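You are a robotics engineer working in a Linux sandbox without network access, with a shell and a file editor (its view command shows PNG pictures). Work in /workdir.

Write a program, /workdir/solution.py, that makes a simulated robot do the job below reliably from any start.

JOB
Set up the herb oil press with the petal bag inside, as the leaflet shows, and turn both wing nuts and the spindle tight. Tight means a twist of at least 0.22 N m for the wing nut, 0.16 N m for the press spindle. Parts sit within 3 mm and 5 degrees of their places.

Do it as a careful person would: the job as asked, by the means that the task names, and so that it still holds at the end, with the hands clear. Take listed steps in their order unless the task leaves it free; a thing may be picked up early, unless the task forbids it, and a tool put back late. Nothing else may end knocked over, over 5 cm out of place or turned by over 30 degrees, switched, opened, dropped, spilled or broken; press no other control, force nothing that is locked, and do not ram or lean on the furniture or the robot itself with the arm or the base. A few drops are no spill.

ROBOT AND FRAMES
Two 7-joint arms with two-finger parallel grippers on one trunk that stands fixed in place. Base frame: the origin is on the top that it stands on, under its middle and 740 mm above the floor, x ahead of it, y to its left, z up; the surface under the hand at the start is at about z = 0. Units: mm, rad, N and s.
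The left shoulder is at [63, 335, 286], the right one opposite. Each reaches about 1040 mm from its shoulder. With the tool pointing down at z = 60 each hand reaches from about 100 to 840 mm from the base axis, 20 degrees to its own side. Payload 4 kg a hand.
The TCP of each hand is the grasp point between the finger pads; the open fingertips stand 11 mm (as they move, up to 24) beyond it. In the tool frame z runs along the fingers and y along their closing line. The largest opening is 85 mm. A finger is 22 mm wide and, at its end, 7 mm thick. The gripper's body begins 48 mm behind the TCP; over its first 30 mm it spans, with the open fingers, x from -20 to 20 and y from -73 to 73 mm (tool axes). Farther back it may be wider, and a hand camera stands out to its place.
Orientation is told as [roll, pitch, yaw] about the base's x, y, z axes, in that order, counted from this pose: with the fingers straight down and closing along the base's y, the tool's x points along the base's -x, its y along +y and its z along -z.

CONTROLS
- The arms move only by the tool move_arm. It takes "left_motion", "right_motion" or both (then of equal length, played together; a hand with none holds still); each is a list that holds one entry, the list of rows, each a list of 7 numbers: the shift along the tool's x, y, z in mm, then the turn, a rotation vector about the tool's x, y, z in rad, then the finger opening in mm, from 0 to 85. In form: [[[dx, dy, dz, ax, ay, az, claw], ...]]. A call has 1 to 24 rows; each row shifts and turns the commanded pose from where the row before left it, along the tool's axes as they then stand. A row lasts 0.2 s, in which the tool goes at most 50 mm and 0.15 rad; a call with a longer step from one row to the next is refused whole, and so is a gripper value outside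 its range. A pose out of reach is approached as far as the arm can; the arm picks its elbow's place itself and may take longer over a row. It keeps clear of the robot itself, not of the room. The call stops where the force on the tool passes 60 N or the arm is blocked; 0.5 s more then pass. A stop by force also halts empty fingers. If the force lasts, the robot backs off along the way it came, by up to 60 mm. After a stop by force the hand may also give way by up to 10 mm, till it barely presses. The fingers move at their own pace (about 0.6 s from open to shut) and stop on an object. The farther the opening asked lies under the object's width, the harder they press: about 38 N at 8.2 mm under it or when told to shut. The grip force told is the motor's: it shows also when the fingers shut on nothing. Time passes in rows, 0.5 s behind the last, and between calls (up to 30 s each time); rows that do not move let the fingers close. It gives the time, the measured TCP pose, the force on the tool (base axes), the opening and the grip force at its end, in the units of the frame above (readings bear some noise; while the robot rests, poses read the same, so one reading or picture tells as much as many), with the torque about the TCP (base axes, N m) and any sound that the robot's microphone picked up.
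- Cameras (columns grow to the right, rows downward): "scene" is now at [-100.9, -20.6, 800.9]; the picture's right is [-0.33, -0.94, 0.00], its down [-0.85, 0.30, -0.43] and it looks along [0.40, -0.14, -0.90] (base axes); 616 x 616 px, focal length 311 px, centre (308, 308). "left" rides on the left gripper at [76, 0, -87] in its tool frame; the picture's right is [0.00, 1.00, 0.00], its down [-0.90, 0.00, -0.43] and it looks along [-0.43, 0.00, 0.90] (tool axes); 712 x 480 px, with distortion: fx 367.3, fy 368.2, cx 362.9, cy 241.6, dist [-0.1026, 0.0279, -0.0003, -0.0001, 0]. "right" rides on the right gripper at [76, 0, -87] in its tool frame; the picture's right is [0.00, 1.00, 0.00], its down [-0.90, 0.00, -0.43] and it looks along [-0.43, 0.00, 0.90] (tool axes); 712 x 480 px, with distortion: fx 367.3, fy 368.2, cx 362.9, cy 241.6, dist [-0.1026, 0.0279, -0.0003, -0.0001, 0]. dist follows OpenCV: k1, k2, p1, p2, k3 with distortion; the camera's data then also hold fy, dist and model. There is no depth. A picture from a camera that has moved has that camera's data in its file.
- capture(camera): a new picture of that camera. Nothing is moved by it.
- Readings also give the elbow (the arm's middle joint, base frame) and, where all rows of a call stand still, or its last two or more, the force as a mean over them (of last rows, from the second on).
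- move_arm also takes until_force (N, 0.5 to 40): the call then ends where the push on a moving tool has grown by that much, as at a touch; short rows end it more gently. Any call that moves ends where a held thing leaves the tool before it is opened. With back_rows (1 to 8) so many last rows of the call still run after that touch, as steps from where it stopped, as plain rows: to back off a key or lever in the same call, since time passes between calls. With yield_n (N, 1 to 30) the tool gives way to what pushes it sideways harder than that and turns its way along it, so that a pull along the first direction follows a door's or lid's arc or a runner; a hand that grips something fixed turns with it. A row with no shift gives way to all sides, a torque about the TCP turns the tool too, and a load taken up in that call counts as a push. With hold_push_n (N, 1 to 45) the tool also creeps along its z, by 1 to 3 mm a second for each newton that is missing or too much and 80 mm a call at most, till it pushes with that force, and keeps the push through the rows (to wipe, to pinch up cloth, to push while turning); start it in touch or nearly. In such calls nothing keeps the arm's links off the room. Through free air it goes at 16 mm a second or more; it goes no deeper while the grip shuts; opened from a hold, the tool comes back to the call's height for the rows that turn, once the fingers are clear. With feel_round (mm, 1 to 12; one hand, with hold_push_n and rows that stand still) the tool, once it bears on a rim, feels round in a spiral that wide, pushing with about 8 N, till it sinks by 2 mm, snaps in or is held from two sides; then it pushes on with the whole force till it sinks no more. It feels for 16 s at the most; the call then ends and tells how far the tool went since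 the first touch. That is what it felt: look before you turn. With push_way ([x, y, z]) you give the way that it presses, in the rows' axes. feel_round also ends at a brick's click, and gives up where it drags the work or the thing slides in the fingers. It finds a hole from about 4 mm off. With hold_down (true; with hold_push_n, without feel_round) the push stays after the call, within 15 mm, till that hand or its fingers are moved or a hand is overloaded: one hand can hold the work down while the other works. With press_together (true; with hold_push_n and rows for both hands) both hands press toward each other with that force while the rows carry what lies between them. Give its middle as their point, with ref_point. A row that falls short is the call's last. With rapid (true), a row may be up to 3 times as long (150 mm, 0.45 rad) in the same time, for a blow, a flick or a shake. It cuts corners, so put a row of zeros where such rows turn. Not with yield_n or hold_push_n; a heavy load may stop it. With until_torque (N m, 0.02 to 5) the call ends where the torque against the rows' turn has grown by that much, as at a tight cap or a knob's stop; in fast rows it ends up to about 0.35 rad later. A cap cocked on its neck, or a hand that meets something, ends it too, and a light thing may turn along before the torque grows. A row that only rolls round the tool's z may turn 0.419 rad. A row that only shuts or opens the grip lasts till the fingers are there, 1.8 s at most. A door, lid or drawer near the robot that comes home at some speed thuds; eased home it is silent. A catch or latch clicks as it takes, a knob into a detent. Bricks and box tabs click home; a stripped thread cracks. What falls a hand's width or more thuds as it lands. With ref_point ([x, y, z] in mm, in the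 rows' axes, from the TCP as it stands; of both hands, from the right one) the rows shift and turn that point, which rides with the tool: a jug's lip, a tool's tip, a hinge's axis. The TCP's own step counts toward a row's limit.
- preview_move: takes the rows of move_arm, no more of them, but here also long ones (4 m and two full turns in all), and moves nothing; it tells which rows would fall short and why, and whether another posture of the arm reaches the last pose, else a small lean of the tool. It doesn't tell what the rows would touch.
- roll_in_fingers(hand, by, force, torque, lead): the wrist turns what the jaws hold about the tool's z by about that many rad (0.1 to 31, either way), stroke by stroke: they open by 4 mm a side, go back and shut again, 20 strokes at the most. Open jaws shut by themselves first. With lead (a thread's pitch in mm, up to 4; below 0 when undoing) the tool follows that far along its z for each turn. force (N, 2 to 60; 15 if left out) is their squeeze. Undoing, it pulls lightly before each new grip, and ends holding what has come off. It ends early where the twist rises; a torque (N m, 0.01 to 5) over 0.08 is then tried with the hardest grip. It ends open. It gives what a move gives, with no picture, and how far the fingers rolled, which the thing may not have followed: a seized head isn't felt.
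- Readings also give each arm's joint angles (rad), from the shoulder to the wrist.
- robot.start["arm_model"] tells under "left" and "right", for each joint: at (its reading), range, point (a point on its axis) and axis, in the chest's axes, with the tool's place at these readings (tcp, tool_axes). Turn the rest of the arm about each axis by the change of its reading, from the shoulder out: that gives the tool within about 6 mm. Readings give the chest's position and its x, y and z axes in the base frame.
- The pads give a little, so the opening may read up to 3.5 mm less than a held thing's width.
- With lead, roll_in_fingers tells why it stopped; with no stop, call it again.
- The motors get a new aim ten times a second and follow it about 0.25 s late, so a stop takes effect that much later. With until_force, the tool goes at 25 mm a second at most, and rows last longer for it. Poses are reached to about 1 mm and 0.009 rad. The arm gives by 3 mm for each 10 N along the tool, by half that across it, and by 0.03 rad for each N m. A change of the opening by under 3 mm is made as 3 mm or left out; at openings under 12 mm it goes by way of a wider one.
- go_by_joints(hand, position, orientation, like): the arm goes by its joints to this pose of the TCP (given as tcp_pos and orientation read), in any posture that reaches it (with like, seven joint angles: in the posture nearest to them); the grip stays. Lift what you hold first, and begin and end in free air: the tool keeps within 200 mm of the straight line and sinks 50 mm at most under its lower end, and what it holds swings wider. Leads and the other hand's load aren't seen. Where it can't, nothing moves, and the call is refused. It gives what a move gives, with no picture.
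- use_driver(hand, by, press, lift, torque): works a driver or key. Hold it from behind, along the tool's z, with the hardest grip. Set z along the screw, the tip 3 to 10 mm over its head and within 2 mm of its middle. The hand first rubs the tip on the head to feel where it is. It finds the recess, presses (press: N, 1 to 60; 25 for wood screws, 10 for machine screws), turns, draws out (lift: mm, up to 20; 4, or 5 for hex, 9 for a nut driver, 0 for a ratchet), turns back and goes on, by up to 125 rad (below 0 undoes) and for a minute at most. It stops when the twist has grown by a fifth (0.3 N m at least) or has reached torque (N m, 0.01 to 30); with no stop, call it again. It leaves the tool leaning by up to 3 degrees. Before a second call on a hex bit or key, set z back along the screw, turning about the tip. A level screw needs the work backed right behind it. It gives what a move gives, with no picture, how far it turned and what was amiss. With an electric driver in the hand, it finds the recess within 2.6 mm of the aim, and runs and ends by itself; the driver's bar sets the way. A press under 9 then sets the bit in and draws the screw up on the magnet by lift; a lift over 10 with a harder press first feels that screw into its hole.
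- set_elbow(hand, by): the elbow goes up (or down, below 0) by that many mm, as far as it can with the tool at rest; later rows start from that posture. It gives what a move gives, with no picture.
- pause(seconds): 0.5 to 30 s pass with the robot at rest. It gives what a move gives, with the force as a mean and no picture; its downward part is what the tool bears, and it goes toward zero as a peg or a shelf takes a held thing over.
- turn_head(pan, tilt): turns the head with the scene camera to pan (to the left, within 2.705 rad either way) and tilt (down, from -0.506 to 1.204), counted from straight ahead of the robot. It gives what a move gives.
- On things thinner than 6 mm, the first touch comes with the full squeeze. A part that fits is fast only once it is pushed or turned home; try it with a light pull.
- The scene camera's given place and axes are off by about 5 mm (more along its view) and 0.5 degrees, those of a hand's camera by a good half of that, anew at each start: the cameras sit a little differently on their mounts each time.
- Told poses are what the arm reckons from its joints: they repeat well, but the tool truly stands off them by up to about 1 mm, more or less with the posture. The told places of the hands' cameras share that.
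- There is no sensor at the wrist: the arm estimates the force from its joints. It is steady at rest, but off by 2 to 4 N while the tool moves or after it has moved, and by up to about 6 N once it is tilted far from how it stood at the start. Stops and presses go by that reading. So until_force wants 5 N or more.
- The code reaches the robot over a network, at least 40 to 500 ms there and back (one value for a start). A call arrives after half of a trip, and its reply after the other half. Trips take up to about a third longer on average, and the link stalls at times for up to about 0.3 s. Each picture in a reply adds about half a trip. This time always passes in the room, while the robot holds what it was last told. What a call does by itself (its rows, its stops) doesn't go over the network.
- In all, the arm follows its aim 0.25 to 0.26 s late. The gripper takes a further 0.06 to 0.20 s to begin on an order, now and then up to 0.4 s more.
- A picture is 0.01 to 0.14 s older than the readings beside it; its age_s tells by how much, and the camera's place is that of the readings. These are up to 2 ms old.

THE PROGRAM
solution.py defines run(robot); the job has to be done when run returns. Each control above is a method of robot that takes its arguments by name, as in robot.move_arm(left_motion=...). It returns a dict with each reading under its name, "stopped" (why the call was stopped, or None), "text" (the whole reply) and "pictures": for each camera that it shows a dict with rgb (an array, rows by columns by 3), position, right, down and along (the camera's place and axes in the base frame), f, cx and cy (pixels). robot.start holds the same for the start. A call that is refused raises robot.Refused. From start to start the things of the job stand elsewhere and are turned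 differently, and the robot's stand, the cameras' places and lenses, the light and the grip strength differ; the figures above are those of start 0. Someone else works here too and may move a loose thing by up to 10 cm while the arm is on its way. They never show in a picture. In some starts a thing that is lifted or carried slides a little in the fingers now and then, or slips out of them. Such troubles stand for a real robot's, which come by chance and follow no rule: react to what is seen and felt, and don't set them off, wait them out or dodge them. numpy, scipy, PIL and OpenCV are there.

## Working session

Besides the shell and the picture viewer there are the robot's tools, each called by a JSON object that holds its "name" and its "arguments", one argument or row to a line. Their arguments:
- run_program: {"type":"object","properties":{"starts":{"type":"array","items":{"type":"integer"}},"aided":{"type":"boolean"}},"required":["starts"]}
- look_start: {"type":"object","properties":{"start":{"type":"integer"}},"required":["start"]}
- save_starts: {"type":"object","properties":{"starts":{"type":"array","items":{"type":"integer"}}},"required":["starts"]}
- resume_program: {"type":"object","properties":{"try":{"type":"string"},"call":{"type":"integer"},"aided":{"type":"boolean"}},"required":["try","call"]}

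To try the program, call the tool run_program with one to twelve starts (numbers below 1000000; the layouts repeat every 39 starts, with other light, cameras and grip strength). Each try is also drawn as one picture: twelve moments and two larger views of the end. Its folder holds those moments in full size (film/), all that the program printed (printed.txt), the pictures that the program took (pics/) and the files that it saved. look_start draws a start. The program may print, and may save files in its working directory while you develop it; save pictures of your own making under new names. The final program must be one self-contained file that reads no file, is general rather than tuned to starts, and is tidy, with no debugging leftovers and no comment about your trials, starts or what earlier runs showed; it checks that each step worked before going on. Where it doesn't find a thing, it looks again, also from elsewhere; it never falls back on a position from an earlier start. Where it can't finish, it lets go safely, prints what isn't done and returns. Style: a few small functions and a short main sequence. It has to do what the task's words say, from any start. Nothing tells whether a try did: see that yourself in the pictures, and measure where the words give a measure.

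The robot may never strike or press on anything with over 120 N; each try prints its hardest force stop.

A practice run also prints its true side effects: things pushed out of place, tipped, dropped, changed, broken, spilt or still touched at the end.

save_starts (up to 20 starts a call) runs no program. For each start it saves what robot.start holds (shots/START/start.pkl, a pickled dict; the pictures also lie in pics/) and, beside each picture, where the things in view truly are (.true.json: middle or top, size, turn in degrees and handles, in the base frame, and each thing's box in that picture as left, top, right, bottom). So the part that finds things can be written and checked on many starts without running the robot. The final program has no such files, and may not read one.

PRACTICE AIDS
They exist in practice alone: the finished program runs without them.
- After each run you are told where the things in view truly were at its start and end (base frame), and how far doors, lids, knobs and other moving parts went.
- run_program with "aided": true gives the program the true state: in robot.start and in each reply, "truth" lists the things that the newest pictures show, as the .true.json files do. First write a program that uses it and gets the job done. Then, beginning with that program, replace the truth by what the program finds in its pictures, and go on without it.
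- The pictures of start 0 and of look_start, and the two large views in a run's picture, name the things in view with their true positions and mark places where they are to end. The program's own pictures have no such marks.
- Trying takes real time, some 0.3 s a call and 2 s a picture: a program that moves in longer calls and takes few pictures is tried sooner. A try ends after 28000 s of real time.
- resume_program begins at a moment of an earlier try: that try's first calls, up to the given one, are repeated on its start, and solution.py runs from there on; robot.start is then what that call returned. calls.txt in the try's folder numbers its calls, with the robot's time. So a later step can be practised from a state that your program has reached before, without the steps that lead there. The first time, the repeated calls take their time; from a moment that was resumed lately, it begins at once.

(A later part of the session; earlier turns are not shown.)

```bash
cd /workdir && cat src/01_shapes.py src/02_arm.py
```

```text
"""Sets up the herb oil press as its leaflet shows, then turns both wing nuts and the spindle tight.

Every thing is a small solid model.  The models are fitted to the cameras' pictures, and grasps and
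paths are planned among them.  Units are mm, rad, N and N m; a pose is a 4 x 4 matrix in the base frame.
"""
from collections import Counter
from contextlib import suppress
from dataclasses import dataclass, field, replace
from functools import cached_property
from itertools import product

import cv2
import numpy as np
from scipy import ndimage
from scipy.optimize import least_squares
from scipy.spatial.transform import Rotation

X, Y, Z = np.eye(3)


class Trouble(Exception):
    """A step did not go as planned."""


# ---------------------------------------------------------------- poses

def pose(at=(0, 0, 0), turn=(0, 0, 0)):
    """The pose with this place and this rotation vector (or matrix)."""
    result = np.eye(4)
    turn = np.asarray(turn, float)
    result[:3, :3] = turn if turn.ndim == 2 else cv2.Rodrigues(turn)[0]
    result[:3, 3] = at
    return result


def moved(frame, points):
    """Points of a frame (or of many frames) in the axes that the frame is given in."""
    return np.asarray(points) @ np.swapaxes(frame[..., :3, :3], -1, -2) + frame[..., None, :3, 3]


def rotation(frame):
    return Rotation.from_matrix(frame[..., :3, :3]).as_rotvec()


def unit(vectors):
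    return vectors / (np.linalg.norm(vectors, axis=-1, keepdims=True) + 1e-12)


def apart(a, b):
    return float(np.linalg.norm(a[:3, 3] - b[:3, 3]))


def lean(frame):
    """The angle between a frame's z axis and the vertical, whichever way it points."""
    return np.arccos(np.clip(np.abs(frame[..., 2, 2]), 0, 1))


def yaw_of(frame):
    return np.arctan2(frame[1, 0], frame[0, 0])


def raised(frame, by):
    return pose(by * Z) @ frame


inverse = np.linalg.inv


# ---------------------------------------------------------------- solid models

class Prism:
    """A convex outline, or a circle with a bore, drawn out along z."""

    def __init__(self, low, high, radius=0, bore=0, outline=None, frame=None, colour=None):
        self.low, self.high, self.radius, self.bore, self.colour = low, high, radius, bore, colour
        self.frame = pose() if frame is None else frame
        self.round = outline is None
        self.outline = polygon(radius, 28) if self.round else np.array(outline, float)
        sides = unit(np.roll(self.outline, -1, axis=0) - self.outline)
        self.normals = np.c_[sides[:, 1], -sides[:, 0]]
        self.offsets = (self.normals * self.outline).sum(1)
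        self.corners = moved(self.frame, [(*xy, z) for z in (low, high) for xy in self.outline])

    def distance(self, points):
        local = (points - self.frame[:3, 3]) @ self.frame[:3, :3]
        if self.round:
            reach = np.hypot(local[..., 0], local[..., 1])
            side = np.maximum(reach - self.radius, self.bore - reach) if self.bore else reach - self.radius
        else:
            side = (local[..., :2] @ self.normals.T - self.offsets).max(-1)
        end = np.maximum(self.low - local[..., 2], local[..., 2] - self.high)
        return np.where((side > 0) & (end > 0), np.hypot(side, end), np.maximum(side, end))

    def hides(self, points, eyes, skin=0.25):
        """Whether the lines from points to eyes pass through the solid."""
        start = (points - self.frame[:3, 3]) @ self.frame[:3, :3]
        way = (eyes - points) @ self.frame[:3, :3] + 1e-6
        low, high = ((z - start[..., 2]) / way[..., 2] for z in (self.low + skin, self.high - skin))
        enter, leave = np.maximum(np.minimum(low, high), 0), np.minimum(np.maximum(low, high), 1)
        if not self.round:
            rates = way[..., :2] @ self.normals.T
            crossings = (self.offsets - skin - start[..., :2] @ self.normals.T) / rates
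            return (np.maximum(enter, np.where(rates < 0, crossings, 0).max(-1))
                    < np.minimum(leave, np.where(rates > 0, crossings, 1).min(-1)))
        speed = way[..., 0] ** 2 + way[..., 1] ** 2
        nearest = -(start[..., 0] * way[..., 0] + start[..., 1] * way[..., 1]) / speed
        miss = start[..., 0] ** 2 + start[..., 1] ** 2 - nearest ** 2 * speed
        wall, bore = (np.sqrt(np.maximum(radius ** 2 - miss, 0) / speed)
                      for radius in (self.radius - skin, self.bore and self.bore + skin))
        enter, leave = np.maximum(enter - nearest, -wall), np.minimum(leave - nearest, wall)
        return (enter < leave) & ((enter < -bore) | (leave > bore))

    @cached_property
    def creases(self):
        """The sharp edges, cut into short pieces."""
        counts = {radius: int(np.clip(2 * radius, 10, 64)) for radius in (self.radius, self.bore) if radius}
        loops = [polygon(radius / np.cos(np.pi / count), count) for radius, count in counts.items()]
        lines = [((*a, z), (*b, z)) for loop in loops or [self.outline] for z in (self.low, self.high)
                 for a, b in zip(loop, np.roll(loop, -1, axis=0))]
        if not self.round:
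            lines += [((*xy, self.low), (*xy, self.high)) for xy in self.outline]
        return np.vstack([pieces(*ends) for ends in lines]) if not self.round else np.array(lines)

    def edges(self, eyes):
        """For each eye, the two ends of each piece of the sharp edges and of the round side's outline."""
        lines = np.broadcast_to(self.creases, (len(eyes), *self.creases.shape))
        if self.round:
            local = (eyes - self.frame[:3, 3]) @ self.frame[:3, :3]
            spread = np.arccos(np.minimum(self.radius / np.hypot(local[:, 0], local[:, 1]), 1))
            angles = np.arctan2(local[:, 1], local[:, 0]) + np.array([spread, -spread])
            feet = self.radius * np.stack([np.cos(angles), np.sin(angles), 0 * angles], -1)
            lines = np.concatenate([lines, *(feet[:, :, None, None] + pieces(self.low * Z, self.high * Z))], 1)
        return lines @ self.frame[:3, :3].T + self.frame[:3, 3]


class Cushion(Prism):
    """A disc whose edges are so rounded that only its outline shows; `power` runs from 2, an egg, up to a sharp disc."""

    def __init__(self, radius, height, power, colour):
        super().__init__(0.12 * height, 0.88 * height, 0.8 * radius, colour=colour)
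        self.half, self.power, self.centre = np.array([radius, height / 2]), power, height / 2 * Z
        self.corners = self.farthest(np.array([(*way, rise) for rise in (-99, -3, -1, -0.3, 0, 0.3, 1, 3, 99) for way in polygon(1, 20)]))
        self.creases = self.corners[:, None]

    def farthest(self, ways):
        """The points of the surface that lie farthest in these directions."""
        pulls = self.half * np.stack([np.linalg.norm(ways[..., :2], axis=-1), np.abs(ways[..., 2])], -1)
        shares = pulls / np.linalg.norm(pulls, self.power / (self.power - 1), -1, keepdims=True)
        reach = self.half * shares ** (1 / (self.power - 1))
        return self.centre + np.concatenate([unit(ways[..., :2]) * reach[..., :1], np.sign(ways[..., 2:]) * reach[..., 1:]], -1)

    def distance(self, points):
        spans = np.stack([np.linalg.norm(points[..., :2], axis=-1), points[..., 2] - self.half[1]], -1)
        return np.linalg.norm(spans, axis=-1) * (1 - 1 / (np.linalg.norm(spans / self.half, self.power, -1) + 1e-9)) + 0.5

    def edges(self, eyes):
        sights = eyes - self.centre
        side = unit(np.cross(sights, Z + 1e-3 * X))
        ways = polygon(1, 36) @ np.stack([side, np.cross(unit(sights), side)], 1)
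        loop = self.farthest(ways + (self.half.mean() * sights / (sights ** 2).sum(1, keepdims=True))[:, None])
        loop = np.stack([loop, (loop + np.roll(loop, -1, 1)) / 2], 2).reshape(len(eyes), -1, 3)
        return np.stack([loop, np.roll(loop, -1, 1)], 2)


def pieces(a, b):
    points = np.linspace(a, b, int(np.clip(np.linalg.norm(np.subtract(a, b)) / 3.5, 1, 24)) + 1)
    return np.stack([points[:-1], points[1:]], 1)


def polygon(radius, count):
    angles = np.arange(count) * 2 * np.pi / count
    return radius * np.c_[np.cos(angles), np.sin(angles)]


def block(length, width, low, high, x=0, y=0, colour=None):
    outline = np.array([(-1, -1), (1, -1), (1, 1), (-1, 1)]) * (length / 2, width / 2)
    return Prism(low, high, outline=outline + (x, y), colour=colour)


def rod(radius, low, high, x=0, y=0, bore=0, colour=None):
    return Prism(low, high, radius, bore, frame=pose((x, y, 0)), colour=colour)


def upright(outline, thickness, yaw=0.0, colour=None):
    """An outline in the x-z plane, drawn out along y."""
    return Prism(-thickness / 2, thickness / 2, outline=outline, colour=colour,
                 frame=pose(turn=yaw * Z) @ pose(turn=np.pi / 2 * X))


POST_X, POST_TOP, SHOULDER_TOP, BOARD_TOP, HOLDER_TOP = 70, 140, 61, 9, 28
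HOLDER = pose((85, 40, BOARD_TOP))
WING = [(7, 1.3), (20.6, 9.2), (20.6, 20.6), (17.8, 22.4), (13.6, 22.4), (7, 11.2)]
SHAPES = {
    "base": [block(179.8, 119.6, 0, 10.3, colour="green"), rod(50.7, 10.3, 16, bore=45.9),
             *(rod(radius, low, high, x) for x in (-POST_X, POST_X)
               for radius, low, high in ((9, 10.3, SHOULDER_TOP), (3.95, SHOULDER_TOP, 137), (3, 137, POST_TOP)))],
    "dish": [rod(45, 0, 26, bore=42, colour="white"), rod(42, 0, 3.5, colour="white"), rod(23, 3.5, 10, colour="white")],
    "cylinder": [rod(28.9, 0, 63.8, bore=25.9, colour="dark")],
    "bag": [Cushion(23, 36.4, 4.2, "yellow")],
    "piston": [rod(22.5, 0, 2.5), rod(25, 2.5, 10, colour="brown"), rod(10, 10, 46, colour="brown")],
    "sleeve": [rod(8.9, 0, 49.7, bore=4.2, colour="dark")],
    "crossbar": [block(171.9, 29.8, 0, 13.9, colour="green"), rod(6.4, 0, 13.9),
                 *(rod(4.6, 0, 13.9, x) for x in (-POST_X, POST_X))],
    "nut": [rod(8.7, 0, 11.6, bore=3.9, colour="yellow"), *(upright(WING, 4.6, yaw, "yellow") for yaw in (0, np.pi))],
    "spindle": [rod(5.4, 0, 56), rod(10, 56, 65.5, colour="dark"), rod(21.9, 65.5, 81, colour="dark")],
    "board": [block(270, 240, 0, BOARD_TOP, colour="board")],
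    "holder": [rod(16, 0, HOLDER_TOP, bore=6.8)],
    "pegs": [*(rod(3.5, BOARD_TOP, 23, x, 75) for x in (-75, 0)),
             *(block(10, 60, BOARD_TOP, 17, x, -80) for x in (-40, 40))],
    "column": [rod(55, 0, 330)],
    "idle arm": [rod(120, 150, 770, 20), block(400, 110, 640, 830, 200), rod(85, 430, 830, 410)],
    "leaflet": [upright([(-96.5, 0), (96.5, 0), (0, 265)], 420)],
}


class Thing:
    """A solid model at a pose."""

    def __init__(self, kind, frame, prisms=None):
        self.kind, self.pose, self.prisms = kind, frame, prisms or SHAPES[kind]
        self.corners = np.vstack([prism.corners for prism in self.prisms])
        self.centre = (self.corners.min(0) + self.corners.max(0)) / 2
        self.radius = np.linalg.norm(self.corners - self.centre, axis=1).max()

    def at(self, frame):
        return Thing(self.kind, frame, self.prisms)

    def skin(self):
        """Points along the sharp edges."""
        return np.vstack([moved(prism.frame, prism.creases[::3, 0]) for prism in self.prisms])

    @property
    def middle(self):
        return moved(self.pose, [self.centre])[0]

    def hides(self, points, eye):
        """Whether the thing stands between points and an eye."""
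        rays, aim = unit(points - eye), self.middle - eye
        hidden = (rays @ aim) ** 2 > aim @ aim - self.radius ** 2
        if hidden.any():
            local, eye = moved(inverse(self.pose), points[hidden]), moved(inverse(self.pose), [eye])
            hidden[hidden] = np.any([prism.hides(local, eye) for prism in self.prisms], 0)
        return hidden

    def distance(self, points, within=40.0):
        """How far points are from the solid (negative inside); exact only up to `within`."""
        local = (points - self.pose[:3, 3]) @ self.pose[:3, :3]
        result = np.full(local.shape[:-1], within)
        for prism in self.prisms:
            near = ((local > prism.corners.min(0) - within) & (local < prism.corners.max(0) + within)).all(-1)
            if near.any():
                result[near] = np.minimum(result[near], prism.distance(local[near]))
        return result


def distance(things, points, within=40.0):
    result = np.full(np.shape(points)[:-1], within)
    for thing in things:
        result = np.minimum(result, thing.distance(points, within))
    return result


def fingertip(opening):
    """How far the fingertips stand beyond the TCP; the fingers swing on links 57 mm long."""
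    return np.sqrt(57.0 ** 2 - (opening / 2 - 5.3) ** 2) - 32.6


def hand_spheres(opening):
    """The hand as rows of x, y, z and radius in the tool frame; the finger pads are bare points."""
    tip, y = fingertip(opening), opening / 2
    finger = [(x, y + out, tip - back, 0) for x in np.linspace(-11, 11, 7) for out in (0, 6.5)
              for back in (0, 4, 8, 13, 19, 25, 31, 37) if abs(x) == 11 or back == 0 or out == 0 and x == 0]
    finger += [(x, y + 9, tip - back, 3.5) for x in (-4, 4) for back in (10, 16, 22, 28, 34, 40)]
    finger += [(x, y + out, tip - back, 7) for x in (-9, 0, 9) for out, back in ((7, 45), (16, 49), (25, 52))]
    knuckle = np.array([56 + 0.08 * opening, -62 - 0.27 * opening])
    finger += [(x, *(share * knuckle + (1 - share) * np.array([y + 25, tip - 52])), 9)
               for x in (-7, 7) for share in (0.33, 0.67, 1)]
    body = [(x, side, -64, 16) for x in (-6, 6) for side in (-18, 0, 18)] + [(0, side, -85, 22) for side in (-22, 22)]
    body += [(0, 0, z, 44) for z in range(-120, -330, -35)]
    body += [(-42, side, z, 16) for side in (-8, 8) for z in (-93, -109)]
    body += [(79, 0, -98, 22), (52, 0, -113, 12)] + [(60, side, -152, 24) for side in (-28, 0, 28)]
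    return np.array(finger + [(x, -side, z, r) for x, side, z, r in finger] + body)


# ---------------------------------------------------------------- the arms

UPPER_ARM, FOREARM, HAND_LENGTH = 420.8, 314.3, 309.5
DOWN = pose(turn=np.pi * Y)
JOINT_LIMITS = np.array([(-2.2, 2.2), (-1.2, 1.6), (0.35, 2.47), (-1.5, 1.5), (0.3, 1.92), (-2.85, 2.85)])
WIDE_OPEN = 85
CAMERA, SIGHT = np.array([76, 0, -87]), np.array([-0.43, 0, 0.9])


def line(a, b, step=45.0, turn_step=0.14):
    """Poses along the straight way from a to b, without a."""
    turn = rotation(inverse(a) @ b)
    count = int(max(1, np.ceil(apart(a, b) / step), np.ceil(np.linalg.norm(turn) / turn_step)))
    return [pose(a[:3, 3] + share * (b[:3, 3] - a[:3, 3]), a[:3, :3] @ pose(turn=share * turn)[:3, :3])
            for share in np.arange(1, count + 1) / count]


def pointing_down(tool):
    return pose(tool[:3, 3], pose(turn=lean(tool) * unit(np.cross(Z, tool[:3, 2])))[:3, :3] @ tool[:3, :3])


class Arm:
    """One arm.  It is planned for as a six-joint arm whose elbow stays up."""

    def __init__(self, robot, name):
        self.robot, self.name = robot, name
        self.shoulder = np.add(robot.start["chest position"], robot.start["arm_model"][name]["point"][1])
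        self.side = np.sign(self.shoulder[1])
        self.home = pose((*self.shoulder[:2] + 400 * X[:2], 450), np.pi * Z) @ DOWN
        self.idle = Thing("idle arm", pose(self.shoulder * (1, 1, 0)))
        self.reading, self.opening, self.mount, self.load = robot.start, WIDE_OPEN, pose(), None

    def read(self, what):
        return np.array(self.reading[f"{self.name}_{what}"], float)

    @property
    def tool(self):
        return pose(self.read("tcp_pos"), Rotation.from_euler("xyz", self.read("orientation")).as_matrix()) @ DOWN

    def joints(self, tools):
        """Swing, shoulder, elbow and three wrist angles for tool poses."""
        wrist = tools[..., :3, 3] - HAND_LENGTH * tools[..., :3, 2] - self.shoulder
        swing = np.arctan2(wrist[..., 1], wrist[..., 0])
        elbow = np.arccos(np.clip(((wrist ** 2).sum(-1) - UPPER_ARM ** 2 - FOREARM ** 2)
                                  / (2 * UPPER_ARM * FOREARM), -1, 1))
        shoulder = (np.arctan2(np.hypot(wrist[..., 0], wrist[..., 1]), wrist[..., 2])
                    - np.arctan2(FOREARM * np.sin(elbow), UPPER_ARM + FOREARM * np.cos(elbow)))
        forearm = Rotation.from_euler("ZY", np.c_[swing.ravel(), (shoulder + elbow).ravel()]).inv().as_matrix()
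        rest = forearm.reshape(swing.shape + (3, 3)) @ tools[..., :3, :3] * (-1, -1, 1)
        return np.stack([swing, shoulder, elbow, np.arctan2(rest[..., 1, 2], rest[..., 0, 2]),
                         np.arccos(np.clip(rest[..., 2, 2], -1, 1)), np.arctan2(rest[..., 2, 1], -rest[..., 2, 0])], -1)

    def present_joints(self):
        """The joints of the present pose, with the roll on the side of its range where the wrist truly is."""
        joints = self.joints(self.tool)
        joints[5] += 2 * np.pi * np.round((self.side * self.read("joint angles")[6] - joints[5]) / (2 * np.pi))
        return joints

    def reaches(self, tools):
        return (self.beyond_limits(tools) < 0).all(-1)

    def beyond_limits(self, tools):
        joints = self.joints(tools)
        return np.maximum(JOINT_LIMITS[:, 0] - joints, joints - JOINT_LIMITS[:, 1])

    def links(self, joints):
        """The elbow's and the wrist's place."""
        def along(angle):
            return np.stack([np.sin(angle) * np.cos(joints[..., 0]), np.sin(angle) * np.sin(joints[..., 0]),
                             np.cos(angle)], -1)
        elbow = self.shoulder + UPPER_ARM * along(joints[..., 1])
        return elbow, elbow + FOREARM * along(joints[..., 1] + joints[..., 2])

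    def tool_at(self, joints):
        turn = (Rotation.from_euler("ZY", (joints[0], joints[1] + joints[2]))
                * Rotation.from_euler("ZYZ", joints[3:] + (0, 0, np.pi))).as_matrix()
        return pose(self.links(joints)[1] + HAND_LENGTH * turn[:, 2], turn)

    def swing(self, start, end):
        """Poses along the way on which all joints turn evenly, in steps that fit a row."""
        fine = np.array([self.tool_at(start + share * (end - start)) for share in np.linspace(0, 1, 21)])
        steps = inverse(fine[:-1]) @ fine[1:]
        rows = np.maximum(np.linalg.norm(steps[:, :3, 3], axis=1) / 45, np.linalg.norm(rotation(steps), axis=1) / 0.135)
        rows = np.r_[0, np.cumsum(rows + 1e-9)]
        shares = np.interp(np.linspace(0, rows[-1], int(rows[-1]) + 2)[1:], rows, np.linspace(0, 1, 21))
        return [self.tool_at(start + share * (end - start)) for share in shares]

    def detours(self, ends):
        """Pairs of poses ever higher above a way's two ends: first turned as the ends are, then pointing straight down."""
        lowest = max(int(ends[:, 2, 3].min()) - 1, 140 * (apart(*ends) > 150))
        for turned in (ends, [pointing_down(tool) for tool in ends]):
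            tops = ends
            for height in range(lowest, 600, 30):
                higher = np.array([raised(tool, max(0, height - tool[2, 3])) for tool in turned])
                in_range = (self.beyond_limits(higher) < np.maximum(self.beyond_limits(ends), 0) + 0.04)[:, 1:5].all(1)
                in_range &= np.abs(self.joints(higher) - self.joints(ends))[:, 5] < np.pi
                tops = np.where(in_range[:, None, None], higher, tops)
                yield tops

    def rows(self, tools):
        tools = np.array([self.tool, *tools])
        steps = inverse(tools[:-1]) @ tools[1:]
        return np.c_[steps[:, :3, 3], rotation(steps), np.full(len(steps), self.opening)].tolist()

    def call(self, control, **arguments):
        try:
            self.reading = getattr(self.robot, control)(**arguments)
        except self.robot.Refused as refusal:
            raise Trouble(f"{control} was refused: {refusal}") from None
        return self.reading["stopped"]

    def move(self, tools, **how):
        """Takes the tool through these poses; gives the reason if that was cut short."""
        tools = [step for a, b in zip([self.tool, *tools], tools) for step in line(a, b, 49, 0.148)]
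        for first in range(0, len(tools), 24):
            stopped = self.call("move_arm", **{f"{self.name}_motion": [self.rows(tools[first:first + 24])]}, **how)
            if stopped:
                return stopped
        return None

    def follow(self, tools):
        """Moves through free air."""
        stopped = self.move(tools)
        if stopped or apart(self.tool, tools[-1]) > 12:
            raise Trouble(f"the {self.name} arm did not get through: {stopped or 'it fell short'}")

    def straight(self, goal, step=30.0):
        self.follow(line(self.tool, goal, step))

    def settle(self, goal, tip=(0, 0, 0)):
        """Brings a point of the tool as near to its place at a goal as the arm can; it moves in whole millimetres."""
        self.straight(goal, 15)
        for _ in range(2):
            off = (moved(goal, [tip]) - moved(self.tool, [tip]))[0]
            if np.abs(off * (1, 1, 0.7)).max() > 0.6:
                self.follow([pose(np.round(off)) @ self.tool])

    def grip(self, opening):
        self.opening = float(np.clip(opening, 0, WIDE_OPEN))
        self.move([self.tool])
        return float(self.read("opening"))

    def roll(self, angle, then=None, **how):
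        """Rolls the tool about its z; the fingers may then be given another opening."""
        count = int(np.ceil(abs(angle) / 0.41))
        rows = [[0, 0, 0, 0, 0, angle / count, self.opening]] * count
        if then is not None:
            self.opening = then
            rows.append([0, 0, 0, 0, 0, 0, then])
        return self.call("move_arm", **{f"{self.name}_motion": [rows]}, **how)

    def feel_down(self):
        """Lets a held thing that has caught on a small ledge feel its way past it, and pushes it gently home."""
        self.move([self.tool] * 3, hold_push_n=8, feel_round=2, push_way=(-self.tool[2, :3]).tolist())

    def look(self):
        picture = self.robot.capture(camera=self.name)["pictures"][self.name]
        return View(picture, self.mount, hand_model(self.tool, self.read("opening")))

    def take_posture(self, tool):
        """Goes to a pose in the posture that the arm is planned for."""
        swing, shoulder, elbow, *wrist = self.joints(tool)
        like = [-self.side * swing, shoulder, 0, elbow, self.side * wrist[0], wrist[1], self.side * wrist[2]]
        self.call("go_by_joints", hand=self.name, position=tool[:3, 3].tolist(), like=[float(angle) for angle in like],
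                  orientation=Rotation.from_matrix((tool @ DOWN)[:3, :3]).as_euler("xyz").tolist())

    def unfold(self):
        """Draws the hand up and in, and brings the arm home."""
        self.move(line(self.tool, raised(self.tool, 40)))
        self.move(line(self.tool, pose((400, np.clip(self.tool[1, 3], -450, 450), 390), self.tool[:3, :3])))
        self.take_posture(self.home)

    def raise_elbow(self, tolerance):
        """Brings the elbow back up if it has wandered to a side."""
        off = np.linalg.norm(self.links(self.joints(self.tool))[0] - self.read("elbow"))
        if off > tolerance:
            self.call("set_elbow", hand=self.name, by=min(float(off), 400))
```

```bash
cd /workdir && cat src/04_plan.py
```

```text
# ---------------------------------------------------------------- the room, and ways through it

@dataclass
class Room:
    """What is known of the table: its things, its walls, which parts are in the press, and which grasps were tried."""
    things: list
    back: float
    right: float
    left: float
    arms: list = field(default_factory=list)
    fitted: list = field(default_factory=list)
    tried: Counter = field(default_factory=Counter)

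    @property
    def base(self):
        return self.all("base")[0]

    def all(self, *kinds):
        return [thing for thing in self.things if thing.kind in kinds]

    def loose(self, *kinds):
        return [thing for thing in self.all(*kinds) if thing not in self.fitted]

    def obstacles(self, *without):
        return [thing for thing in self.things if thing.kind != "board" and thing not in without]

    def relocate(self, thing, frame):
        """Gives a thing another pose; the base takes the fitted parts along."""
        for part in self.fitted if thing is self.base else ():
            part.pose = frame @ inverse(thing.pose) @ part.pose
        thing.pose = frame

    def ground(self, points, margin=0.0):
        """The height of the table or board under points, with the boards grown by a margin."""
        height = np.zeros(np.shape(points)[:-1])
        for board in self.all("board"):
            local = (points - board.pose[:3, 3]) @ board.pose[:3, :3]
            height[(np.abs(local[..., :2]) < board.corners.max(0)[:2] + margin).all(-1)] = BOARD_TOP
        return height

    def to_walls(self, points):
        return np.minimum(self.back - points[..., 0], np.minimum(points[..., 1] - self.right, self.left - points[..., 1]))

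    def gaps(self, arm, tools, spheres, without=None):
        """For each tool pose, the gap of the spheres and the forearm to the things, and to the ground."""
        elbow, wrist = arm.links(arm.joints(tools))
        forearm = np.stack([wrist + share * (elbow - wrist) for share in (0.15, 0.35, 0.6, 1)], -2)
        points = np.concatenate([moved(tools, spheres[:, :3]), forearm], -2)
        radii = np.r_[spheres[:, 3], 48, 48, 48, 72]
        things = self.obstacles(without) + [other.idle for other in self.arms if other is not arm]
        gap = (np.minimum(distance(things, points, 100.0), self.to_walls(points)) - radii).min(-1)
        return np.minimum(gap, 25), (points[..., 2] - radii - self.ground(points, 3)).min(-1)

    def way(self, arm, goal):
        """Poses from the arm's tool to a goal: directly, or by the first detour upward that is clear."""
        spheres, carried = hand_spheres(arm.opening), arm.load and arm.load.thing
        if carried:
            spheres = np.r_[spheres, np.pad(moved(inverse(arm.load.grasp), carried.skin()), ((0, 0), (0, 1)))]
        ends, narrow_ways = np.array([arm.tool, goal]), []
        at_ends = np.min(self.gaps(arm, ends, spheres, carried), 0) - 1.5
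        for start, end in arm.detours(ends):
            first = arm.joints(start)
            first[5] += 2 * np.pi * np.round((arm.present_joints()[5] - first[5]) / (2 * np.pi))
            up = [] if np.allclose(start, ends[0]) else [*line(ends[0], start), start]
            down = [] if np.allclose(end, goal) else [end, *line(end, goal)]
            tools = up + arm.swing(first, arm.joints(end)) + down
            fine = np.array([step for a, b in zip([arm.tool] + tools, tools) for step in line(a, b, 9, 0.05)])
            from_ends = np.linalg.norm(fine[:, None, :3, 3] - ends[:, :3, 3], axis=-1)
            gaps = np.minimum(*self.gaps(arm, fine, spheres, carried))
            narrow = gaps[gaps < np.minimum(20, (at_ends + 0.15 * from_ends).min(1))]
            if not narrow.size:
                return tools
            if narrow.min() >= min(0, 2 * at_ends[0]):
                narrow_ways.append((np.exp(-narrow / 4).sum() + len(tools) / 50, tools))
        if not narrow_ways:
            raise Trouble(f"the {arm.name} arm has no clear way")
        return min(narrow_ways, key=lambda way: way[0])[1]

    def travel(self, arm, goal):
        """Follows the way to a goal.  The elbow wanders as the hand turns, so near a wall it is set right every few rows."""
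        tools = self.way(arm, goal)
        while tools:
            slack = self.to_walls(arm.links(arm.joints(np.array(tools)))[0]).min() - 125
            arm.raise_elbow(np.clip(slack / 2, 35, 70))
            count = int(max(slack / 12, 6))
            count += 2 * (len(tools) <= count + 2)
            arm.follow(tools[:count])
            tools = tools[count:]

    def clear_above(self, arm):
        """A pose well above the things that an arm can go to from where it is."""
        above = raised(arm.tool, max(1, 330 - arm.tool[2, 3]))
        return above if arm.reaches(above) or not arm.reaches(arm.tool) else arm.home

    def go(self, arm, goal):
        """Takes an arm to a pose, once the other one is home.  A free arm that is twisted is first set straight."""
        for other in self.arms:
            if not other.load and abs(other.read("joint angles")[2]) > 0.9:
                self.travel(other, self.clear_above(other))
                other.take_posture(other.home)
            if other is not arm and apart(other.tool, other.home) > 30:
                self.travel(other, other.home)
        self.travel(arm, goal)


APPROACH, HOVER = 45, 30


def nearest_arm(room, point):
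    return min(room.arms, key=lambda arm: np.linalg.norm(point - arm.shoulder))


def crowding(gap):
    """The cost of a narrow gap."""
    return np.where(gap < 1.5, np.inf, 8 * np.clip(1 - gap / 10, 0, 1) ** 2)


BULK = np.array([sphere for sphere in hand_spheres(40) if sphere[3] > 15])


def effort(room, arm, tools, joints, without):
    """The cost of turning the arm from these joints to tool poses; infinite where it does not reach or its bulk has no room."""
    reached = arm.joints(tools)
    costs = np.abs(reached - joints) @ (1, 0.3, 0.3, 0.3, 0.3, 0.4) + 3 * lean(tools) ** 2
    costs += np.maximum(-arm.side * tools[:, 1, 3] - 60, 0) / 40
    outward = arm.side * (arm.links(reached)[0] - arm.shoulder)[:, 1]
    costs += np.maximum(outward - max(room.to_walls(arm.shoulder) - 200, 0), 0) / 20
    costs[~arm.reaches(tools) | ~arm.reaches(backed(tools, APPROACH)) | (tools[:, 2, 2] > -0.3)] = np.inf
    near = np.isfinite(costs)
    if near.any():
        costs[near] += crowding(np.min(room.gaps(arm, np.array([tools[near], backed(tools[near], APPROACH)]), BULK, without), (0, 1)) / 2) / 2
    return costs


def backed(tools, by):
    return tools @ pose(-by * Z)


def viewpoint(room, arm, thing, earlier):
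    """A tool pose whose camera sees a thing from near by, and from another side than the earlier views."""
    tilts = [np.zeros(3), *np.pad(polygon(0.35, 6), ((0, 0), (0, 1)))]
    tools = np.array([pose(thing.middle, tilt) @ pose(turn=yaw * Z) @ DOWN @ pose(-(CAMERA + far * SIGHT))
                      for tilt, yaw, far in product(tilts, np.arange(16) * np.pi / 8, (150, 190, 240, 300))])
    eyes = moved(tools, [CAMERA])[:, 0]
    costs = 0.6 * effort(room, arm, tools, arm.present_joints(), None)
    costs += np.abs(np.linalg.norm(eyes - thing.middle, axis=1) - 110 - 1.8 * thing.radius) / 50
    for view in earlier:
        costs += 8 * np.clip(1 - np.arccos(np.clip(unit(eyes - thing.middle) @ unit(view.eye - thing.middle), -1, 1)) / 0.8, 0, 1)
    order = [i for i in np.argsort(costs)[:200] if np.isfinite(costs[i])]
    gaps = np.minimum(*room.gaps(arm, tools[order], hand_spheres(WIDE_OPEN))) if order else []
    points = moved(thing.pose, thing.skin()[::5])
    rated = [(costs[i] + 6 * np.any([other.hides(points, eyes[i]) for other in room.obstacles(thing)], 0).mean(), i)
             for i in [i for i, gap in zip(order, gaps) if gap > 20][:40]]
    if not rated:
        raise Trouble(f"the {arm.name} hand cannot get a look at the {thing.kind}")
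    return tools[min(rated)[1]]


# ---------------------------------------------------------------- grasps

@dataclass
class Hold:
    """Where the pads may take a part: how wide it is there, and between which heights on the axis of the hold's frame."""
    width: float
    low: float
    high: float
    steepest: float           # the largest angle of the tool to the axis with which the part is fitted; below 0: none
    bearings: tuple = ()      # the closing line's angles about the axis; any angle if there are none
    skew: float = 0.0         # how far the closing line may stray from them
    squeeze: float = 10.0     # how far under the width the fingers are told to go
    aside: float = 0.0        # how far from the axis the pads meet, along the closing line
    frame: np.ndarray = field(default_factory=pose)


ALONG, ACROSS = (0, np.pi), (np.pi / 2, -np.pi / 2)


def endwise(length, radius, squeeze=10):
    """Holds of a lying part by its two ends; they only serve to shift it."""
    return [Hold(length, -radius, radius, -1, ACROSS, squeeze=squeeze, frame=pose(length / 2 * Z, turn * X)) for turn in ACROSS]


HOLDS = {
    "dish": [Hold(4.5, 9, 26, 0.3, aside=42.8)],
    "cylinder": [Hold(58, 30, 64, 0.55)],
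    "bag": [Hold(45, 21, 33, 0.3, squeeze=5), *endwise(35, 15, 5)],
    "piston": [Hold(20, 24, 46, 0.55)],
    "sleeve": [Hold(18, 15, 50, 0.55), *endwise(50, 7)],
    "crossbar": [*(Hold(30, 1, 14, 0.3, ACROSS, frame=pose(along * X)) for along in (0, -30, 30)),
                 *(Hold(32, 1, 14, -1, ACROSS, squeeze=12, frame=pose(7 * Z, cant * X) @ pose(-7 * Z)) for cant in (-0.25, 0.25)),
                 *(replace(hold, low=4) for hold in endwise(14, 15))],
    "nut": [Hold(18, 2, 12, 0.55, ACROSS), Hold(41.5, 11.5, 19.5, -1, ALONG, skew=0.4), *endwise(18, 4)],
    "spindle": [Hold(45, 64, 82, 0), Hold(12, 30, 54, -1)],
}
REVERSIBLE = ("cylinder", "bag", "sleeve", "crossbar")


@dataclass
class Load:
    """A planned or present grasp.  The thing is picked up at `origin`; `grasp` is the tool's pose in its frame."""
    arm: Arm
    thing: Thing
    hold: Hold
    origin: np.ndarray
    grasp: np.ndarray
    opening: float


def turned_over(thing):
    return thing.pose @ pose(thing.corners[:, 2].max() * Z, np.pi * X)


def level_bearing(frame):
    """The angle about a leaning frame's z axis of the direction across it that is level."""
    return np.arctan2(frame[2, 0], -frame[2, 1]) if lean(frame) > 0.1 else 0.0


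def bearings_for(frame, hold):
    """The closing line's angles about a hold's axis, and by how much each strays from the hold's own."""
    level = level_bearing(frame)
    if not hold.bearings:
        lying = np.add.outer(ALONG, (0, -0.3, 0.3)).ravel()
        return [(level + angle, 0) for angle in (lying if lean(frame) > 0.9 else np.arange(16) * np.pi / 8)]
    to_level = np.clip(np.arctan(np.tan(level - hold.bearings[0])), -hold.skew, hold.skew) * (lean(frame) > 0.9)
    return [(angle + stray, stray) for angle in hold.bearings for stray in {to_level / 3, to_level}]


def hovering(room, thing, frame):
    """By how much a resting thing seems to be above the ground; its height in the pictures is off by about that."""
    skin = moved(frame, thing.skin())
    return np.clip((skin[:, 2] - room.ground(skin, -1)).min(), -2.5, 2.5)


def grasps(room, thing, origin, hold, steepest):
    """Tool poses at a hold, none deeper than the ground allows, and a cost for each that grows as the pads cover less."""
    frame, tip, length = origin @ hold.frame, fingertip(hold.width), hold.high - hold.low
    pitches = [pitch for pitch in np.radians(np.arange(-180, 180, 7.5)) if abs(pitch) < steepest]
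    local = np.array([pose((0, hold.aside, height), pitch * Y) @ DOWN @ pose((depth - tip) * Z) for pitch in pitches
                      for height in np.arange(hold.low - 8 * abs(np.sin(pitch)) - 1, hold.high + 3, 3)
                      for depth in (0, 5, 10)[:1 + 2 * int(abs(pitch) > 0.2)]])
    bearings, strays = np.transpose(bearings_for(frame, hold))
    tools = frame @ np.array([pose(turn=(bearing - np.pi / 2) * Z) for bearing in bearings])[:, None] @ local
    tips = moved(tools, grid((-11, 11), np.outer((-1, 1), hold.width / 2 + np.array([0, 7])).ravel(), [tip]))
    sunk = np.maximum(room.ground(tips, 3) + hovering(room, thing, origin) + 0.3 - tips[..., 2], 0).max(-1)
    tools[..., :3, 3] -= tools[..., :3, 2] * (sunk / np.maximum(-tools[..., 2, 2], 0.2))[..., None]
    contacts = moved(inverse(tools) @ frame, np.linspace(hold.low, hold.high, 12)[:, None] * Z) - tip * Z

    def covered(inset):
        """The length of the hold that each pad covers; at an askew hold one side lies deeper than the other."""
        offsets = np.maximum(hold.width / 2 * np.abs(np.sin(strays)) + inset * (hold.skew > 0), 0)[:, None, None, None] * local[:, None, 0, :3]
        return [length * ((np.abs(side[..., 0]) < 10.5) & (np.abs(side[..., 2] + 17) < 16.5)).mean(-1)
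                for side in (contacts + offsets, contacts - offsets)]

    costs = (4 * (1 - np.minimum(np.mean(covered(1), 0), 28) / min(length, 28)) + np.abs(contacts[..., 0].mean(-1)) / 20
             + np.maximum(-contacts[..., 2].max(-1) - 3, 0) / 5 + 0.3 * (sunk > 0) + 3 * np.abs(tools[..., 2, 1]))
    if hold.skew:      # wing tips creep out of pads that meet them askew, or only just
        costs += 14 * np.maximum(np.abs(strays)[:, None] - 0.1, 0) + 10 * (np.min(covered(-1), 0) < 3.5)
    good = (np.min(covered(-1.5), 0) > 2.5) & (np.max(covered(-1.5), 0) >= 6)
    return tools[good], costs[good]


def attitude_for(thing, frame, purpose):
    """How a thing from a frame is put down: on its foot, unless it does not stand and is only shifted."""
    if purpose != "shift" or frame[2, 2] > 0.6:
        return np.eye(3)
    tilt = {"spindle": 1.25, "crossbar": 0.9}.get(thing.kind, np.pi / 2)      # so tilted, the crossbar tips over flat
    tilt = max(tilt, np.arccos(max(frame[2, 2], -1)) - 1.05)
    bearing = level_bearing(frame) if frame[2, 2] > -0.9 else ACROSS[0]      # a nut on its wings is held across its hub
    return (pose(turn=-tilt * X) @ pose(turn=-bearing * Z))[:3, :3]


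def reachable_grasps(room, arm, thing, hold, origin, purpose):
    """Grasps that serve a purpose ("fit", "stand" or "shift") as (cost, load), the best first."""
    steepest = {"fit": hold.steepest + 0.01, "stand": 1.2 * hold.frame[2, 2], "shift": np.pi}[purpose]
    if steepest < 0.005:
        return []
    tools, costs = grasps(room, thing, origin, hold, steepest)
    up = origin[:3, :3] @ attitude_for(thing, origin, purpose)[2]
    steep = np.arccos(np.clip(-tools[:, :3, 2] @ up, -1, 1))
    costs = costs + effort(room, arm, tools, arm.present_joints(), thing) + steep + 2 * steep ** 2 + 3 * np.abs(tools[:, :3, 1] @ up)
    costs += np.abs(hold.frame[0, 3]) / 20 + 2 * (1 - hold.frame[2, 2]) + 2 * room.tried[arm, hold.width, purpose]
    costs += 8 * hold.skew * (purpose == "shift")
    usable = np.isfinite(costs) & arm.reaches(raised(tools, APPROACH))
    return [(costs[i], Load(arm, thing, hold, origin, inverse(origin) @ tools[i], 0)) for i in np.argsort(costs) if usable[i]][:1200]


def clearance_costs(room, loads, gap):
    """The cost of bringing the fingers, opened by a gap more than is needed, to grasps of one kind."""
    arm, thing, spheres = loads[0].arm, loads[0].thing, hand_spheres(min(WIDE_OPEN, loads[0].hold.width + gap))
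    tools = np.array([load.origin @ load.grasp for load in loads])
    sweep = np.array([backed(tools, by) for by in (0, 8, 18, 30, APPROACH)])
    clear, above = room.gaps(arm, sweep, spheres, thing)
    own = (thing.distance(moved(sweep, spheres[:, :3]), 50.0) - spheres[:, 3]).min((0, 2))
    grounded = above.min(0) < hovering(room, thing, loads[0].origin) - 0.3
    return crowding(clear.min(0)) + crowding(2.5 * own) + crowding(above[-1]) + np.where(grounded, np.inf, (16 - gap) / 8)


def pick_options(room, thing, purpose):
    """The clear grasps of a thing as (cost, load), the best first, and only a few for each way that the tool points."""
    either_end = thing.kind in REVERSIBLE and lean(thing.pose) > 0.6 and purpose != "shift"
    frames = [thing.pose, turned_over(thing)] if either_end else spins(thing.pose, 1 + (thing.pose[2, 2] < -0.9))
    options = []
    for arm, hold, frame in product(room.arms, HOLDS[thing.kind], frames):
        waiting, clear = reachable_grasps(room, arm, thing, hold, frame, purpose), []
        for first in range(0, len(waiting), 100):
            batch = waiting[first:first + 100]
            if len(clear) > 60 or batch[0][0] > 5 + min([cost for cost, _ in options + clear], default=np.inf):
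                break
            extras = np.array([clearance_costs(room, [load for _, load in batch], gap) for gap in (16, 8)])
            clear += [(cost + extra.min(), replace(load, opening=min(WIDE_OPEN, hold.width + (16, 8)[extra.argmin()])))
                      for (cost, load), extra in zip(batch, extras.T) if np.isfinite(extra.min())]
        options += clear
    return sorted(options, key=lambda option: option[0])


def best_place(room, load, places, costs, rise):
    """Of poses for a held thing, the one that the arm lowers it to best from `rise` above, as (cost, pose)."""
    arm, tools = load.arm, places @ load.grasp
    costs = costs + effort(room, arm, tools, arm.joints(load.origin @ load.grasp), load.thing)
    if load.thing.kind == "spindle" and load.hold.steepest == 0:      # the wrist has to roll on to start the thread
        costs = costs + 4 * np.maximum(arm.joints(tools)[:, 5] - 0.8, 0)
    free = np.isfinite(costs) & arm.reaches(raised(tools, rise))
    order = [i for i in np.argsort(costs) if free[i]][:30]
    if not order:
        return np.inf, None
    down = np.array([raised(tools[order], by) for by in np.linspace(0, rise, 5)])
    away = np.array([backed(tools[order], by) for by in (0, 15, APPROACH)])
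    clear, above = np.min([np.min(room.gaps(arm, sweep, hand_spheres(load.hold.width + gap), load.thing), 1)
                           for sweep, gap in ((down, 0), (away, 10))], 0)
    total = costs[order] + crowding(clear) + np.where(above > -2, 0, np.inf)
    return total.min(), places[order[total.argmin()]]


def best_plan(room, thing, purpose, places, costs, rise):
    """The cheapest way to take a thing to one of some poses, as (cost, load, pose)."""
    best, tried = (np.inf, None, None), Counter()
    for cost, load in pick_options(room, thing, purpose):
        sort = load.arm.name, load.hold.width, round(load.grasp[2, 2], 2), round(load.grasp[2, 0], 1), round(load.grasp[2, 3] / 2)
        tried[sort] += 1
        if cost > best[0] or len(tried) > 60:
            break
        if tried[sort] <= 2:
            more, place = best_place(room, load, places, costs, rise)
            best = min(best, (cost + more, load, place), key=lambda plan: plan[0])
    return best


def spins(frame, count=24):
    return np.array([frame @ pose(turn=angle * Z) for angle in np.arange(count) * 2 * np.pi / count])


def handiness(room, thing, places):
    """The cost of taking a thing from these poses with the tool halfway between its axis and the vertical."""
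    down = -unit(places[:, :3, 2] + Z)
    tools, costs = np.tile(pose(), (len(places), 1, 1)), []
    for arm, way in product(room.arms, (1, -1)):
        side = way * unit(np.cross(down, places[:, :3, 2] + 1e-3 * X))
        tools[:, :3] = np.stack([np.cross(side, down), side, down, moved(places, [thing.centre])[:, 0] - 10 * down], -1)
        costs.append(effort(room, arm, tools, arm.joints(arm.home), thing))
    return np.min(costs, 0)


def free_places(room, thing, attitude):
    """Poses of a thing in an attitude, at any heading, on level ground with room about it; and their costs."""
    spots = grid(np.arange(150, room.back - 150, 30), np.arange(room.right + 160, room.left - 160, 30), [0])
    spots[:, 2] = room.ground(spots, thing.radius + 8)
    space = distance(room.obstacles(thing), spots + 8 * Z, 150.0) - thing.radius
    costs = (np.linalg.norm(spots - thing.middle, axis=1) + np.linalg.norm(spots - room.base.middle, axis=1)) / 400
    costs += np.clip(3.5 - room.to_walls(spots) / 70, 0, 2)
    costs += 3 * np.clip(1 - space / 70, 0, 1) + handiness(room, thing, np.array([pose(spot) for spot in spots]))
    costs[(space < 20) | (spots[:, 2] != room.ground(spots, -thing.radius - 8))] = np.inf
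    resting, chosen = pose(turn=attitude) @ pose(-thing.centre), []
    for i in np.argsort(costs):
        if len(chosen) < 10 and all(np.linalg.norm(spots[i] - spots[j]) > 50 for j in chosen):
            chosen.append(i)
    places = np.vstack([spins(pose(spots[i] - moved(resting, thing.corners)[:, 2].min() * Z)) @ resting for i in chosen])
    return places, np.repeat(costs[chosen], 24) + handiness(room, thing, places)
```

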